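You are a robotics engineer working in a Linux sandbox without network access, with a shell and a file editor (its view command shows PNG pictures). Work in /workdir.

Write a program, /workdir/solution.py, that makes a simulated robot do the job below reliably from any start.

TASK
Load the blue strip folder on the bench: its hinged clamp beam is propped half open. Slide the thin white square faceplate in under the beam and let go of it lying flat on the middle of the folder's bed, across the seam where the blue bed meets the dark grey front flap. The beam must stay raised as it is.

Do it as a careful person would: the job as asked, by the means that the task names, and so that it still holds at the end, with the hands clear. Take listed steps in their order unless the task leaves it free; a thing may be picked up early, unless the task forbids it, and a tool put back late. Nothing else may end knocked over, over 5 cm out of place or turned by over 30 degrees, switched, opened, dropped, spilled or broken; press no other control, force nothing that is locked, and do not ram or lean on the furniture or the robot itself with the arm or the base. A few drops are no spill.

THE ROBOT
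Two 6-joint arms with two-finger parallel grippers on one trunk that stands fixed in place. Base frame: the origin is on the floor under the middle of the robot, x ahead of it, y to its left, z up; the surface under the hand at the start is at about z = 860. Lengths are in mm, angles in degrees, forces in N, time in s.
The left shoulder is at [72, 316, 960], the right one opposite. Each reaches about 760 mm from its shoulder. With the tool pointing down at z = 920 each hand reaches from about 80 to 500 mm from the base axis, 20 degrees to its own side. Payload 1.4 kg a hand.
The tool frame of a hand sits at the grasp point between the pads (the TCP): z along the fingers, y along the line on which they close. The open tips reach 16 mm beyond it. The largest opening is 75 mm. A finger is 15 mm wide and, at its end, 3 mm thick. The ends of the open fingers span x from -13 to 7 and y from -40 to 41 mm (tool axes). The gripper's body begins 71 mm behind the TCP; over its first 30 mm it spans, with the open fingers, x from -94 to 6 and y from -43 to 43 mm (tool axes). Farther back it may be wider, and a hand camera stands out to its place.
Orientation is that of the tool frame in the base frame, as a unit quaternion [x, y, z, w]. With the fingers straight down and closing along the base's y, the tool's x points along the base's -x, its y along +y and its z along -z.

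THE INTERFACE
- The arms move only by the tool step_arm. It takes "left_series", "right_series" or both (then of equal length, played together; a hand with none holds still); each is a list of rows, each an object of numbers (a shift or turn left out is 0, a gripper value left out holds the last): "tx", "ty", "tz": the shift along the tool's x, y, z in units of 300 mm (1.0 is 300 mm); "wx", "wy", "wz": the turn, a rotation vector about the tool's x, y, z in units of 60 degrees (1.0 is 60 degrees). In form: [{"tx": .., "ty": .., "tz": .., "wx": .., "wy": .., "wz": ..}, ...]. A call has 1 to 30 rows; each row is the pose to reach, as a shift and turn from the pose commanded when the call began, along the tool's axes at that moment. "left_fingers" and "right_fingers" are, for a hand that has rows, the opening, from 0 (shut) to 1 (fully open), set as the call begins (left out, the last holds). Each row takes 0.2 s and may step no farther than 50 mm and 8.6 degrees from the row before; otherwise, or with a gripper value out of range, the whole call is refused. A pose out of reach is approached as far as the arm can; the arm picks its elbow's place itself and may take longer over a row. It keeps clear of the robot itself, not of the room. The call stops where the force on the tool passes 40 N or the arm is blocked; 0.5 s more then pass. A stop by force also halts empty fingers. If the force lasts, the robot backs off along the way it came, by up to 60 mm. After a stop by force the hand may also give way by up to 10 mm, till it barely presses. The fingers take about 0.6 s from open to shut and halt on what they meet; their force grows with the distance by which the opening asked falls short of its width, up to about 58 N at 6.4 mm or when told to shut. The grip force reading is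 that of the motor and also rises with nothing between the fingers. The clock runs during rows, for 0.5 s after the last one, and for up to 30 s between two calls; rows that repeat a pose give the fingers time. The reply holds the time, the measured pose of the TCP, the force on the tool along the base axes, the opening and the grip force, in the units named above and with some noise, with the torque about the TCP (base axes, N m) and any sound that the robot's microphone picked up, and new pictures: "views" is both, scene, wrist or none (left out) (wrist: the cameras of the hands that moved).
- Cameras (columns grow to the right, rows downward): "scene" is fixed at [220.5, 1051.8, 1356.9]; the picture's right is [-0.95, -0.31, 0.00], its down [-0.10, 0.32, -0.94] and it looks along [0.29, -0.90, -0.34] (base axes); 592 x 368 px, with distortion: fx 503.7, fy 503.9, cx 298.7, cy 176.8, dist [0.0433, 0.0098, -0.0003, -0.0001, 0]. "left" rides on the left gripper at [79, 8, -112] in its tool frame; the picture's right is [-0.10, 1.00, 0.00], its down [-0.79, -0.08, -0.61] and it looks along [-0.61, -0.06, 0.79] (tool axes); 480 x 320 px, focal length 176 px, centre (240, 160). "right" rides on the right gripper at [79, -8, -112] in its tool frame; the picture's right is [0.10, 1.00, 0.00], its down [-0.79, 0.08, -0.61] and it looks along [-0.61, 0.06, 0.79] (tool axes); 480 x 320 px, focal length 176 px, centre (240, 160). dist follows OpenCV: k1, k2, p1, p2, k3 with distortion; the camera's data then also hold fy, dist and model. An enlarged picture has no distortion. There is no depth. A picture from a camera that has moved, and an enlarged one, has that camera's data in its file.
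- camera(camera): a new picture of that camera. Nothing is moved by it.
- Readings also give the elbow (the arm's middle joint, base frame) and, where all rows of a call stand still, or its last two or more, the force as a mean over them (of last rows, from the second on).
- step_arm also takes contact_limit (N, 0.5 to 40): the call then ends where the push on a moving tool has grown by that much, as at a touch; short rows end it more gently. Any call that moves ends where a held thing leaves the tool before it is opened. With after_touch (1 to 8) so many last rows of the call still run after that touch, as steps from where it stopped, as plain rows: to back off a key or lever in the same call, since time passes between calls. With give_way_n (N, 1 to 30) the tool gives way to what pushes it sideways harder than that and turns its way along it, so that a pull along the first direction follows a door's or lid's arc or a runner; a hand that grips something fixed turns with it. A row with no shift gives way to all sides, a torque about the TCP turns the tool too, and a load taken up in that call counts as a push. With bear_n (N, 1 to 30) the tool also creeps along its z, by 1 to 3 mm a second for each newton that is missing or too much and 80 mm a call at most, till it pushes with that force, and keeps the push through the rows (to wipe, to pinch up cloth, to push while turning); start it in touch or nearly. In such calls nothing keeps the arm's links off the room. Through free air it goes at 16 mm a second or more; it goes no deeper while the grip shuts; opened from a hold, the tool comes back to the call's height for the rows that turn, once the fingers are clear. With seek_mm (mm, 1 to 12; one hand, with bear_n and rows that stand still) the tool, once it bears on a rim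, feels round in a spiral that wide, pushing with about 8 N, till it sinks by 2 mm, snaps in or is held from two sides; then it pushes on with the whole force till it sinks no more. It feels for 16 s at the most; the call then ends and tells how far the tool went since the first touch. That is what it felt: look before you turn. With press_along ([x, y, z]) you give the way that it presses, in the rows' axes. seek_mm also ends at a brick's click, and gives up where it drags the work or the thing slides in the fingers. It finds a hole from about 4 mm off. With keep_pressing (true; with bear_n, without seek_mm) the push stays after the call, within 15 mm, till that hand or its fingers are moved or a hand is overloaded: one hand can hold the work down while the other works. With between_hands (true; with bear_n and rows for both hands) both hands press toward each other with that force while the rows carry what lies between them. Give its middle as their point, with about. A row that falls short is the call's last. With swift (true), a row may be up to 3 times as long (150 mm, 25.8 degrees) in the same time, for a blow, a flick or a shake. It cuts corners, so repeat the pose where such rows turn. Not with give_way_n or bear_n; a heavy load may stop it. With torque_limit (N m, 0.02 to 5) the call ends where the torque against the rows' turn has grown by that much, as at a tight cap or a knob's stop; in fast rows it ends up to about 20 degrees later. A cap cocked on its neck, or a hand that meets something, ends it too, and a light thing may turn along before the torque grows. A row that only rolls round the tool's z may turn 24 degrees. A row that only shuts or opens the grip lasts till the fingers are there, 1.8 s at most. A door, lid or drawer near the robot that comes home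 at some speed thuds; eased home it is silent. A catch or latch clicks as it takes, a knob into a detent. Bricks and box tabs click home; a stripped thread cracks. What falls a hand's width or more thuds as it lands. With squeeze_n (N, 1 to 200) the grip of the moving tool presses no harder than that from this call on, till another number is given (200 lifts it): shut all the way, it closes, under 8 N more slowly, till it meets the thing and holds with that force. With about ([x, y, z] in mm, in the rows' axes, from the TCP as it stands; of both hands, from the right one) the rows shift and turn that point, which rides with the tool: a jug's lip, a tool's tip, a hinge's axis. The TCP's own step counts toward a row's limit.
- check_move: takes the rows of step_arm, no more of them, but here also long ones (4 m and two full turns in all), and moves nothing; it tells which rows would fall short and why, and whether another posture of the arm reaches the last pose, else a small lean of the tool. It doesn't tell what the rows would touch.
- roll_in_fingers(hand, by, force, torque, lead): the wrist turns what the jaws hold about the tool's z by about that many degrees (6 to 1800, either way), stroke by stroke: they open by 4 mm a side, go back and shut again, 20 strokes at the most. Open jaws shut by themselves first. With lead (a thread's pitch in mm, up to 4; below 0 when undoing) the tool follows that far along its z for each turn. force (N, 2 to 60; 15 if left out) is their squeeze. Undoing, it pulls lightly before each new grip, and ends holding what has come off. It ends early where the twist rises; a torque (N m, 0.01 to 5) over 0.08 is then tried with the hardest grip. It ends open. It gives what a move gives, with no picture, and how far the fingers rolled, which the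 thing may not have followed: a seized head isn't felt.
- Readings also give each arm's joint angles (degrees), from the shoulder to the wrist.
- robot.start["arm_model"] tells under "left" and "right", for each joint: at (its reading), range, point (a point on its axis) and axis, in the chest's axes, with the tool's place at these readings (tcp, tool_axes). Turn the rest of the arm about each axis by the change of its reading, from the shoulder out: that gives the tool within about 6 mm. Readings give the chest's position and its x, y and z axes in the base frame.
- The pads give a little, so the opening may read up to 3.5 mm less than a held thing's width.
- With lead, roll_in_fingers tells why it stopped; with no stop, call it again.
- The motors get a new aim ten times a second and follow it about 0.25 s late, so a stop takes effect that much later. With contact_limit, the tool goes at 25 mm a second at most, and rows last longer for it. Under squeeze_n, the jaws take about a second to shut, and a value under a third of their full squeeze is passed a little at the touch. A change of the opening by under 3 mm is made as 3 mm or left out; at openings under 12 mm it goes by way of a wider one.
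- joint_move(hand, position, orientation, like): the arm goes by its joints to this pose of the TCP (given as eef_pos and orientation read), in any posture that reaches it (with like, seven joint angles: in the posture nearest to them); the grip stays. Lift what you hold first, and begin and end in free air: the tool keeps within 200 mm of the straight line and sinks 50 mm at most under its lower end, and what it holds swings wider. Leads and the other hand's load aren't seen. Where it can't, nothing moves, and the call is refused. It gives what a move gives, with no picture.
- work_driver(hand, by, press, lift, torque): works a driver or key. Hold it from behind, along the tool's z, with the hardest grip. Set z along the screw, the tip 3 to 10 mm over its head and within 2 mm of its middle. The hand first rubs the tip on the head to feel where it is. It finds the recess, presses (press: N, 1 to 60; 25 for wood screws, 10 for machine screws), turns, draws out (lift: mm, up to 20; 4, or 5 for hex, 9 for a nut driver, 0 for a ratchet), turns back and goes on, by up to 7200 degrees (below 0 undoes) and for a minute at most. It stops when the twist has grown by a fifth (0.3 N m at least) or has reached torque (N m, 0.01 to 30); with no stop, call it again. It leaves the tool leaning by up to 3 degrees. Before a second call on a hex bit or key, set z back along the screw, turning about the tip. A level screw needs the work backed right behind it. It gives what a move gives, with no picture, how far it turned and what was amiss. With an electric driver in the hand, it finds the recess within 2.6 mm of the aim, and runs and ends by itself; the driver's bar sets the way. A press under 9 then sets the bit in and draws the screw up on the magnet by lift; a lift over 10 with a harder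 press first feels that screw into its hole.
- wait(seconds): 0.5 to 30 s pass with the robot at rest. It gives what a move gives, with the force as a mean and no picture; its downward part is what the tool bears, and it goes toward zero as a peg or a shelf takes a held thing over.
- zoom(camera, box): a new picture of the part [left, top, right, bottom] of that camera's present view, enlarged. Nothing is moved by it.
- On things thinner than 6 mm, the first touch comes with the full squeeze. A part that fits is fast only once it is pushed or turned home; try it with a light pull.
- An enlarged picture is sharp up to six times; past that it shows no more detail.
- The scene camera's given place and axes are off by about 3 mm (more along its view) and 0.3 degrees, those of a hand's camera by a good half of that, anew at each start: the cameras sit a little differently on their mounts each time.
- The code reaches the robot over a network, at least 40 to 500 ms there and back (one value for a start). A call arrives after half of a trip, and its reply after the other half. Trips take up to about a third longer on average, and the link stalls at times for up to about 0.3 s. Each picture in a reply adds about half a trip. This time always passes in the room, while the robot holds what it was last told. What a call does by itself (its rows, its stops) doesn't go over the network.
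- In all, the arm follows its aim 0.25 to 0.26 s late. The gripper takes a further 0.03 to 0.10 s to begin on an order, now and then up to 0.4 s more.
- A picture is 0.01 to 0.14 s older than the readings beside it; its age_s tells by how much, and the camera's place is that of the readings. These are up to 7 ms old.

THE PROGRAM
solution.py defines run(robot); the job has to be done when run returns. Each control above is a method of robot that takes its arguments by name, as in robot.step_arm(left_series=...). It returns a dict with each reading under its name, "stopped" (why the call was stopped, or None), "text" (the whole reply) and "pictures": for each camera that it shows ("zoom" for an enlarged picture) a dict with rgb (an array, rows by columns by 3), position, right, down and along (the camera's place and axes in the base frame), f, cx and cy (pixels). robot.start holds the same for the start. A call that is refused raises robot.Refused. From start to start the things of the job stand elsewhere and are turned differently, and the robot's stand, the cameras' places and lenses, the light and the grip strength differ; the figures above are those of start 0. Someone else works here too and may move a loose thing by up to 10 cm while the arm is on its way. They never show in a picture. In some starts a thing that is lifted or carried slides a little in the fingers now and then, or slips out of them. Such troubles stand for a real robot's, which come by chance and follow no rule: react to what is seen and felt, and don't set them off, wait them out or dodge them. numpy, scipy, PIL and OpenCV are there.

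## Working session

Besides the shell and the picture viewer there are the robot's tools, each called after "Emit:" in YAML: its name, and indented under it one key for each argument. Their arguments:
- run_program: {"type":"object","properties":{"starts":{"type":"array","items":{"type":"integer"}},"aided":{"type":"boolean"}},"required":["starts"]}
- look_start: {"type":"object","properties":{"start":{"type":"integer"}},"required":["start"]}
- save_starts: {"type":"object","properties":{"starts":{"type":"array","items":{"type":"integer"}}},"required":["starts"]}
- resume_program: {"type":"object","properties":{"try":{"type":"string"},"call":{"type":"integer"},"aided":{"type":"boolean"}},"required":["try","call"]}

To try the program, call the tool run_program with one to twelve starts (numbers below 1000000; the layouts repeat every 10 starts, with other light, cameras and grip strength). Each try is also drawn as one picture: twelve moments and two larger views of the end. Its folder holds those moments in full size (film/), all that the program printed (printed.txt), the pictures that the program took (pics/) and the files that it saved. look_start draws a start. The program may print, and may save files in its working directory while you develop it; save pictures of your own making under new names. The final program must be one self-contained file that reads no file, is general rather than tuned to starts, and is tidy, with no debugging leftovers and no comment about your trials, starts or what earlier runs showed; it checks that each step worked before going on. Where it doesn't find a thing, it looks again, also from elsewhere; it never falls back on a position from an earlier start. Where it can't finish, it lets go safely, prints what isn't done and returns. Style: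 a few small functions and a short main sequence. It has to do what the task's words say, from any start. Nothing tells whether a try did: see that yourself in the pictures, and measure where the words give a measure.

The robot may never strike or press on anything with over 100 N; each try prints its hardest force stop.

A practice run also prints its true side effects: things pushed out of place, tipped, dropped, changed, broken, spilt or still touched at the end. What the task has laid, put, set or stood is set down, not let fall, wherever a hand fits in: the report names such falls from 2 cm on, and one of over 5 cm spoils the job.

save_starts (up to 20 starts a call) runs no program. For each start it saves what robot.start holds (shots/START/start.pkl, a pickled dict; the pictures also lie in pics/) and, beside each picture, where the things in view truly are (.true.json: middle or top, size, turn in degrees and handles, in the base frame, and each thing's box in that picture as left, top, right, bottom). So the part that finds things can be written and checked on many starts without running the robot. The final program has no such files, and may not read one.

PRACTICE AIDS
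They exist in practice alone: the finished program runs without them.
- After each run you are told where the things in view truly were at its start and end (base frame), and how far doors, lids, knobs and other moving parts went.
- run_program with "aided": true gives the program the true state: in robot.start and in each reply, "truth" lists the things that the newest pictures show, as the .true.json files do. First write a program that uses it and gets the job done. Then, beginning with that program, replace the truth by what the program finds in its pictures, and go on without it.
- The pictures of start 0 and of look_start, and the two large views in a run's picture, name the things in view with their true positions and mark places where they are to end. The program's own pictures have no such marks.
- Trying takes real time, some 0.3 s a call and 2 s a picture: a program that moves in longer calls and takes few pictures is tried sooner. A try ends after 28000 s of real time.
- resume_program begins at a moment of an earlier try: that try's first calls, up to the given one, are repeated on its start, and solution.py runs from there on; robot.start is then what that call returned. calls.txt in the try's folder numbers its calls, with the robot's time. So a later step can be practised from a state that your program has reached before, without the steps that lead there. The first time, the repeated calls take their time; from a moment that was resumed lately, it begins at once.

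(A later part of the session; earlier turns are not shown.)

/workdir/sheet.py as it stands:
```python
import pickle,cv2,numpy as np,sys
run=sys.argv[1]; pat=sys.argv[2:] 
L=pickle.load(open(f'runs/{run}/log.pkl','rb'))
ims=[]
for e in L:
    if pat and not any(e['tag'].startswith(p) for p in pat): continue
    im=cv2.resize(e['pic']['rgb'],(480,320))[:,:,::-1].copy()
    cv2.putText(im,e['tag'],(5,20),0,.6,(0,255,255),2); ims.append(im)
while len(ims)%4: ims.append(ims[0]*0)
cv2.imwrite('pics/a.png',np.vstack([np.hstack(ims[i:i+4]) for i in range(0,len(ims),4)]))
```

Emit:
run_program:
  starts: [0]
  aided: true

```text
start 0: the program ran to its end; ended at 41 s after 43 calls; force stops 0; side effects: folder apron is still touched; picture: runs/004_start0/film.png
truly, at the start (base frame, mm): blank faceplate middle [570.0, 370.0, 899.0], turned 90.0 degrees; folder bed top [620.0, 80.0, 980.0], turned 90.0 degrees; aluminium spacer middle [360.0, -280.0, 866.0], turned -90.0 degrees; aluminium spacer middle [420.0, -280.0, 866.0], turned -90.0 degrees; aluminium spacer middle [480.0, -280.0, 866.0], turned -90.0 degrees; steel strap middle [430.0, 440.0, 860.0], turned -90.0 degrees; steel strap free end middle [369.0, 380.0, 860.0], turned to 0.0 degrees (shut 0.0, open 110.0); steel strap middle [430.0, 380.0, 860.0], turned -90.0 degrees; steel strap free end middle [369.0, 320.0, 860.0], turned to 0.0 degrees (shut 0.0, open 110.0); profile connector middle [370.0, 880.0, 871.0], turned -90.0 degrees; pillar drill chuck guard middle [467.0, -519.0, 1059.0], turned to 0.0 degrees (shut 0.0, open 110.0); steel strap middle [430.0, 320.0, 860.0], turned -90.0 degrees; pillar drill chuck middle [520.0, -520.0, 1051.0], turned to 0.0 degrees (shut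 0.0, open 360.0); pillar drill quill middle [520.0, -520.0, 1119.0], slid to -0.0 (shut 0.0, open 65.0); rough packer middle [570.0, 370.0, 877.0], turned 180.0 degrees; safety goggles middle [380.0, -720.0, 897.0], turned -100.0 degrees
truly, at the end (base frame, mm): blank faceplate middle [623.0, 76.0, 985.0], turned 88.0 degrees; folder bed top [620.0, 80.0, 980.0], turned 90.0 degrees; strip folder apron middle [552.0, 80.0, 973.0], turned to -0.0 degrees (shut 0.0, open 100.0); aluminium spacer middle [360.0, -280.0, 866.0], turned -90.0 degrees; aluminium spacer middle [420.0, -280.0, 866.0], turned -90.0 degrees; strip folder clamp lock middle [670.0, -19.0, 1027.0], turned to 90.0 degrees (shut 0.0, open 90.0); strip folder clamp beam middle [719.0, 80.0, 1045.0], turned to 46.6 degrees (shut 0.0, open 105.0); aluminium spacer middle [480.0, -280.0, 866.0], turned -90.0 degrees; steel strap middle [430.0, 320.0, 860.0], turned -90.0 degrees; rough packer middle [570.0, 370.0, 877.0], turned -180.0 degrees; pillar drill chuck guard middle [467.0, -519.0, 1059.0], turned to 0.0 degrees (shut 0.0, open 110.0); steel strap free end middle [369.0, 320.0, 860.0], turned to 0.0 degrees (shut 0.0, open 110.0); steel strap middle [430.0, 380.0, 860.0], turned -90.0 degrees; steel strap free end middle [369.0, 380.0, 860.0], turned to 0.0 degrees (shut 0.0, open 110.0); pillar drill quill middle [520.0, -520.0, 1119.0], slid to -0.0 (shut 0.0, open 65.0); steel strap middle [430.0, 440.0, 860.0], turned -90.0 degrees
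truly, parts that move: steel strap free end turns from 0 (shut) to 110 (open) degrees: 0 at the start, 0 to 0 on the way, 0 at the end; steel strap free end turns from 0 (shut) to 110 (open) degrees: 0 at the start, 0 to 0 on the way, 0 at the end; pillar drill chuck guard turns from 0 (shut) to 110 (open) degrees: 0 at the start, 0 to 0 on the way, 0 at the end; pillar drill chuck turns from 0 (shut) to 360 (open) degrees: 0 at the start, 0 to 0 on the way, 0 at the end; pillar drill quill slides from 0 (shut) to 65 (open) mm: -0 at the start, -0 to -0 on the way, -0 at the end; strip folder apron turns from 0 (shut) to 100 (open) degrees: -0 at the start, -0 to -0 on the way, -0 at the end; strip folder clamp beam turns from 0 (shut) to 105 (open) degrees: 46.6 at the start, 46.6 to 46.6 on the way, 46.6 at the end; air punch right button slides from 0 (shut) to 5 (open) mm: -0 at the start, -0 to -0 on the way, -0 at the end
lift t 22.1 p [504.2 375.8 952.7] w 8.1 gf 57.4 f [ 0.6  0.  -5.2] q [ -5.6   8.8   0.  146.7 -52.8  85.6 -89.7] None
      TRUE held [570.0, 370.0, 939.0] 90.0 12 [926.0, 952.0]
   go err [-2.9 -1.  -0.6] [-0.5 -0.1  0.3] f [ 0.3 -0.9 -3.3] q [ -6.2 -24.1   0.  128.4   9.   85.1 -90.6]
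   go err [-1.4  1.9  4.2] [ 0.6 -1.3 -0.7] f [-2.7  6.4 -4.2] q [ 50.3   2.2   0.   96.9  26.2 134.7 -63.2]
      TRUE fold [487.0, 83.0, 1101.0] 89.0 23 [1079.0, 1124.0]
   fit folder_model good 0.90 dt [-17.5 -11.7 -12.6] dR [-3.4  1.8  0.3]
      TRUE held2 [487.0, 83.0, 1101.0] 89.0 23 [1078.0, 1124.0]
   go err [-2.   1.4  0.1] [0.3 0.5 0.4] f [-4.5  3.6 -0.5] q [ 39.   19.2   0.   90.3  14.5 123.3 -65.2]
   go err [ 0.3 -0.7  2. ] [-0.3 -0.2  0.3] f [-5.2  4.1 -1.1] q [ 39.1  19.5   0.   90.   13.6 123.4 -65.2]
      TRUE fold2 [588.0, 75.0, 1027.0] 90.0 27 [1004.0, 1050.0]
   fit folder_model good 0.81 dt [2.7 1.1 2.3] dR [ 0.7 -0.5  0.1]
      TRUE s_over [588.0, 75.0, 1027.0] 90.0 27 [1004.0, 1050.0]
   go err [-0.3 -1.1  1.4] [ 0.3 -0.1 -0.2] f [-5.6  3.9 -1.2] q [ 36.2  26.3   0.   86.5   9.  121.3 -68.5]
   go err [ 0.7 -0.7  1.3] [-0.1 -0.1  0. ] f [-3.9  1.8 -1.2] q [ 36.1  26.4   0.   86.2   9.1 121.3 -68.2]
   go err [ 0.8 -0.7  1.4] [-0.1 -0.1  0. ] f [-2.2  0.5  0.7] q [ 36.1  26.4   0.   86.2   9.  121.3 -68.2]
down t 34.5 p [ 565.1   84.1 1033. ] w 8.1 gf 58.3 f [-2.2  0.5  0.7] q [ 36.1  26.4   0.   86.2   9.  121.3 -68.2] None
      TRUE fold3 [625.0, 75.0, 1004.0] 90.0 27 [981.0, 1026.0]
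   fit folder_model good 0.67 dt [0.7 0.8 0.3] dR [0.5 0.  0.5]
      TRUE s_down [625.0, 75.0, 1004.0] 90.0 27 [981.0, 1026.0]
open t 36.9 p [ 565.1   84.1 1033. ] w 40.0 gf 0.5 f [-0.6 -0.3  1.1] q [ 36.1  26.4   0.   86.2   9.  121.2 -68.2] None
      TRUE s_open [622.0, 75.0, 996.0] 89.0 16 [981.0, 1012.0]
lower t 38.2 p [ 565.    84.7 1020.2] w 40.0 gf 0.3 f [ 0.2 -0.1  1.7] q [ 36.1  26.8   0.   88.9   5.6 121.2 -68.2] None
[-39.3  -0.1  34.6]
      TRUE s_lower [623.0, 76.0, 990.0] 89.0 7 [981.0, 999.0]
back t 39.6 p [ 556.8   83.9 1014. ] w 39.8 gf 0.0 f [ 6.1 -3.9  1.3] q [ 36.8  25.7   0.   92.    3.7 121.9 -68. ] None
[-47.5  -0.7  28.4]
      TRUE s_back [623.0, 76.0, 985.0] 88.0 1 [980.0, 991.0]
back t 40.9 p [ 544.    83.4 1013.8] w 39.8 gf 0.1 f [ 4.9 -2.9  0. ] q [ 37.8  23.6   0.   94.9   3.4 122.7 -67.4] None
[-60.4  -0.8  28.2]
      TRUE s_back2 [623.0, 76.0, 985.0] 88.0 1 [980.0, 991.0]
      TRUE back2 [623.0, 76.0, 985.0] 88.0 1 [980.0, 991.0]
```

```bash
cd /workdir; head -40 runs/004_start0/printed.txt; python3 sheet.py 004_start0
```

```text
start t 0.0 p [232.2 609.3 883. ] w 75.0 gf 0.2 f [ 0.5 -0.5  0.2] q [-54.8  26.2   0.   94.6  59.2  90.6 -54.7] None
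   go err [-4.  -1.1  1.5] [ 0.7 -0.3  0.1] f [-1.4  2.2 -2.6] q [ 5.1 -4.7  0.  77.4 72.2 93.5  3.8]
      TRUE look [570.0, 370.0, 899.0] 90.0 0 [895.0, 904.0]
   fit folder_model good 0.89 dt [12.5  0.8 25.8] dR [-0.6 -3.3  1.1]
   go err [ 3.7 -0.9  5.6] [-0.3 -0.6  0.1] f [-3.6 -1.7  1.4] q [ -5.5 -12.6   0.  147.1 -23.4  85.6 -90.6]
      TRUE pre [570.0, 370.0, 899.0] 90.0 0 [895.0, 904.0]
   fit plate_model good 1.00 dt [-4.6  3.2  5. ] dR [ 0.  -1.1  0.2]
   go err [0.4 1.2 0.4] [ 0.4 -0.3  0.1] f [-1.1 -0.4  2.6] q [ -6.3   9.    0.  156.7 -65.3  85.  -90.6]
      TRUE pre2 [570.0, 370.0, 899.0] 90.0 0 [895.0, 904.0]
   fit plate_model good 0.95 dt [-1.2 -1.  -0. ] dR [-0.2 -0.2 -0.1]
   go err [-3.2  0.2 -3.9] [-0.   0.9 -0.3] f [-1.8 -0.7  4.4] q [ -6.3  20.7   0.  156.9 -76.2  84.4 -90.3]
   go err [-0.6 -0.1 -1.8] [ 0.2  0.3 -0.1] f [-0.7  1.1 -1. ] q [ -6.   21.2   0.  156.5 -77.   85.1 -90.2]
   go err [-0.3 -0.1 -0.9] [ 0. -0.  0.] f [-1.4  1.6 -1.3] q [ -6.   21.2   0.  156.4 -77.   85.  -90.1]
      TRUE near [570.0, 370.0, 899.0] 90.0 0 [895.0, 904.0]
   fit plate_model good 0.88 dt [131.4 -58.9 -18. ] dR [-0.4  1.7 -1.9]
   go err [ 1.7 -0.5  5.4] [ 0.2 -1.1 -0.2] f [-4.1  0.9  3.4] q [ -5.5  23.9   0.  149.  -73.4  85.4 -90.1]
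   go err [ 0.6  1.1 -0.5] [-0.4  0.2  0.2] f [-0.3 -0.6 -1.3] q [ -5.6  24.1   0.  149.  -72.4  85.6 -89.6]
      TRUE in [570.0, 370.0, 899.0] 90.0 0 [895.0, 904.0]
   fit plate_model good 0.77 dt [-40.   -7.8  14.2] dR [ -0.1   9.9 -17.2]
      TRUE s_in [570.0, 370.0, 899.0] 90.0 0 [895.0, 904.0]
raised t 19.0 p [505.4 375.5 909.9] w 29.9 gf 0.1 f [ 1.6  0.2 -4.5] q [ -5.5  21.1   0.  148.9 -68.5  85.6 -89.5] None
      TRUE s_raised [570.0, 370.0, 899.0] 90.0 0 [895.0, 904.0]
shut t 20.6 p [506.3 375.1 912.7] w 8.1 gf 58.3 f [ 0.2  0.3 -0.1] q [ -5.5  21.2   0.  148.9 -69.2  85.7 -89.7] None
      TRUE s_shut [573.0, 370.0, 902.0] 90.0 8 [892.0, 913.0]
lift t 22.1 p [504.2 375.8 952.7] w 8.1 gf 57.4 f [ 0.6  0.  -5.2] q [ -5.6   8.8   0.  146.7 -52.8  85.6 -89.7] None
      TRUE held [570.0, 370.0, 939.0] 90.0 12 [926.0, 952.0]
   go err [-2.9 -1.  -0.6] [-0.5 -0.1  0.3] f [ 0.3 -0.9 -3.3] q [ -6.2 -24.1   0.  128.4   9.   85.1 -90.6]
   go err [-1.4  1.9  4.2] [ 0.6 -1.3 -0.7] f [-2.7  6.4 -4.2] q [ 50.3   2.2   0.   96.9  26.2 134.7 -63.2]
      TRUE fold [487.0, 83.0, 1101.0] 89.0 23 [1079.0, 1124.0]
   fit folder_model good 0.90 dt [-17.5 -11.7 -12.6] dR [-3.4  1.8  0.3]
      TRUE held2 [487.0, 83.0, 1101.0] 89.0 23 [1078.0, 1124.0]
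   go err [-2.   1.4  0.1] [0.3 0.5 0.4] f [-4.5  3.6 -0.5] q [ 39.   19.2   0.   90.3  14.5 123.3 -65.2]
   go err [ 0.3 -0.7  2. ] [-0.3 -0.2  0.3] f [-5.2  4.1 -1.1] q [ 39.1  19.5   0.   90.   13.6 123.4 -65.2]
      TRUE fold2 [588.0, 75.0, 1027.0] 90.0 27 [1004.0, 1050.0]
   fit folder_model good 0.81 dt [2.7 1.1 2.3] dR [ 0.7 -0.5  0.1]
      TRUE s_over [588.0, 75.0, 1027.0] 90.0 27 [1004.0, 1050.0]
   go err [-0.3 -1.1  1.4] [ 0.3 -0.1 -0.2] f [-5.6  3.9 -1.2] q [ 36.2  26.3   0.   86.5   9.  121.3 -68.5]
   go err [ 0.7 -0.7  1.3] [-0.1 -0.1  0. ] f [-3.9  1.8 -1.2] q [ 36.1  26.4   0.   86.2   9.1 121.3 -68.2]
   go err [ 0.8 -0.7  1.4] [-0.1 -0.1  0. ] f [-2.2  0.5  0.7] q [ 36.1  26.4   0.   86.2   9.  121.3 -68.2]
down t 34.5 p [ 565.1   84.1 1033. ] w 8.1 gf 58.3 f [-2.2  0.5  0.7] q [ 36.1  26.4   0.   86.2   9.  121.3 -68.2] None
```

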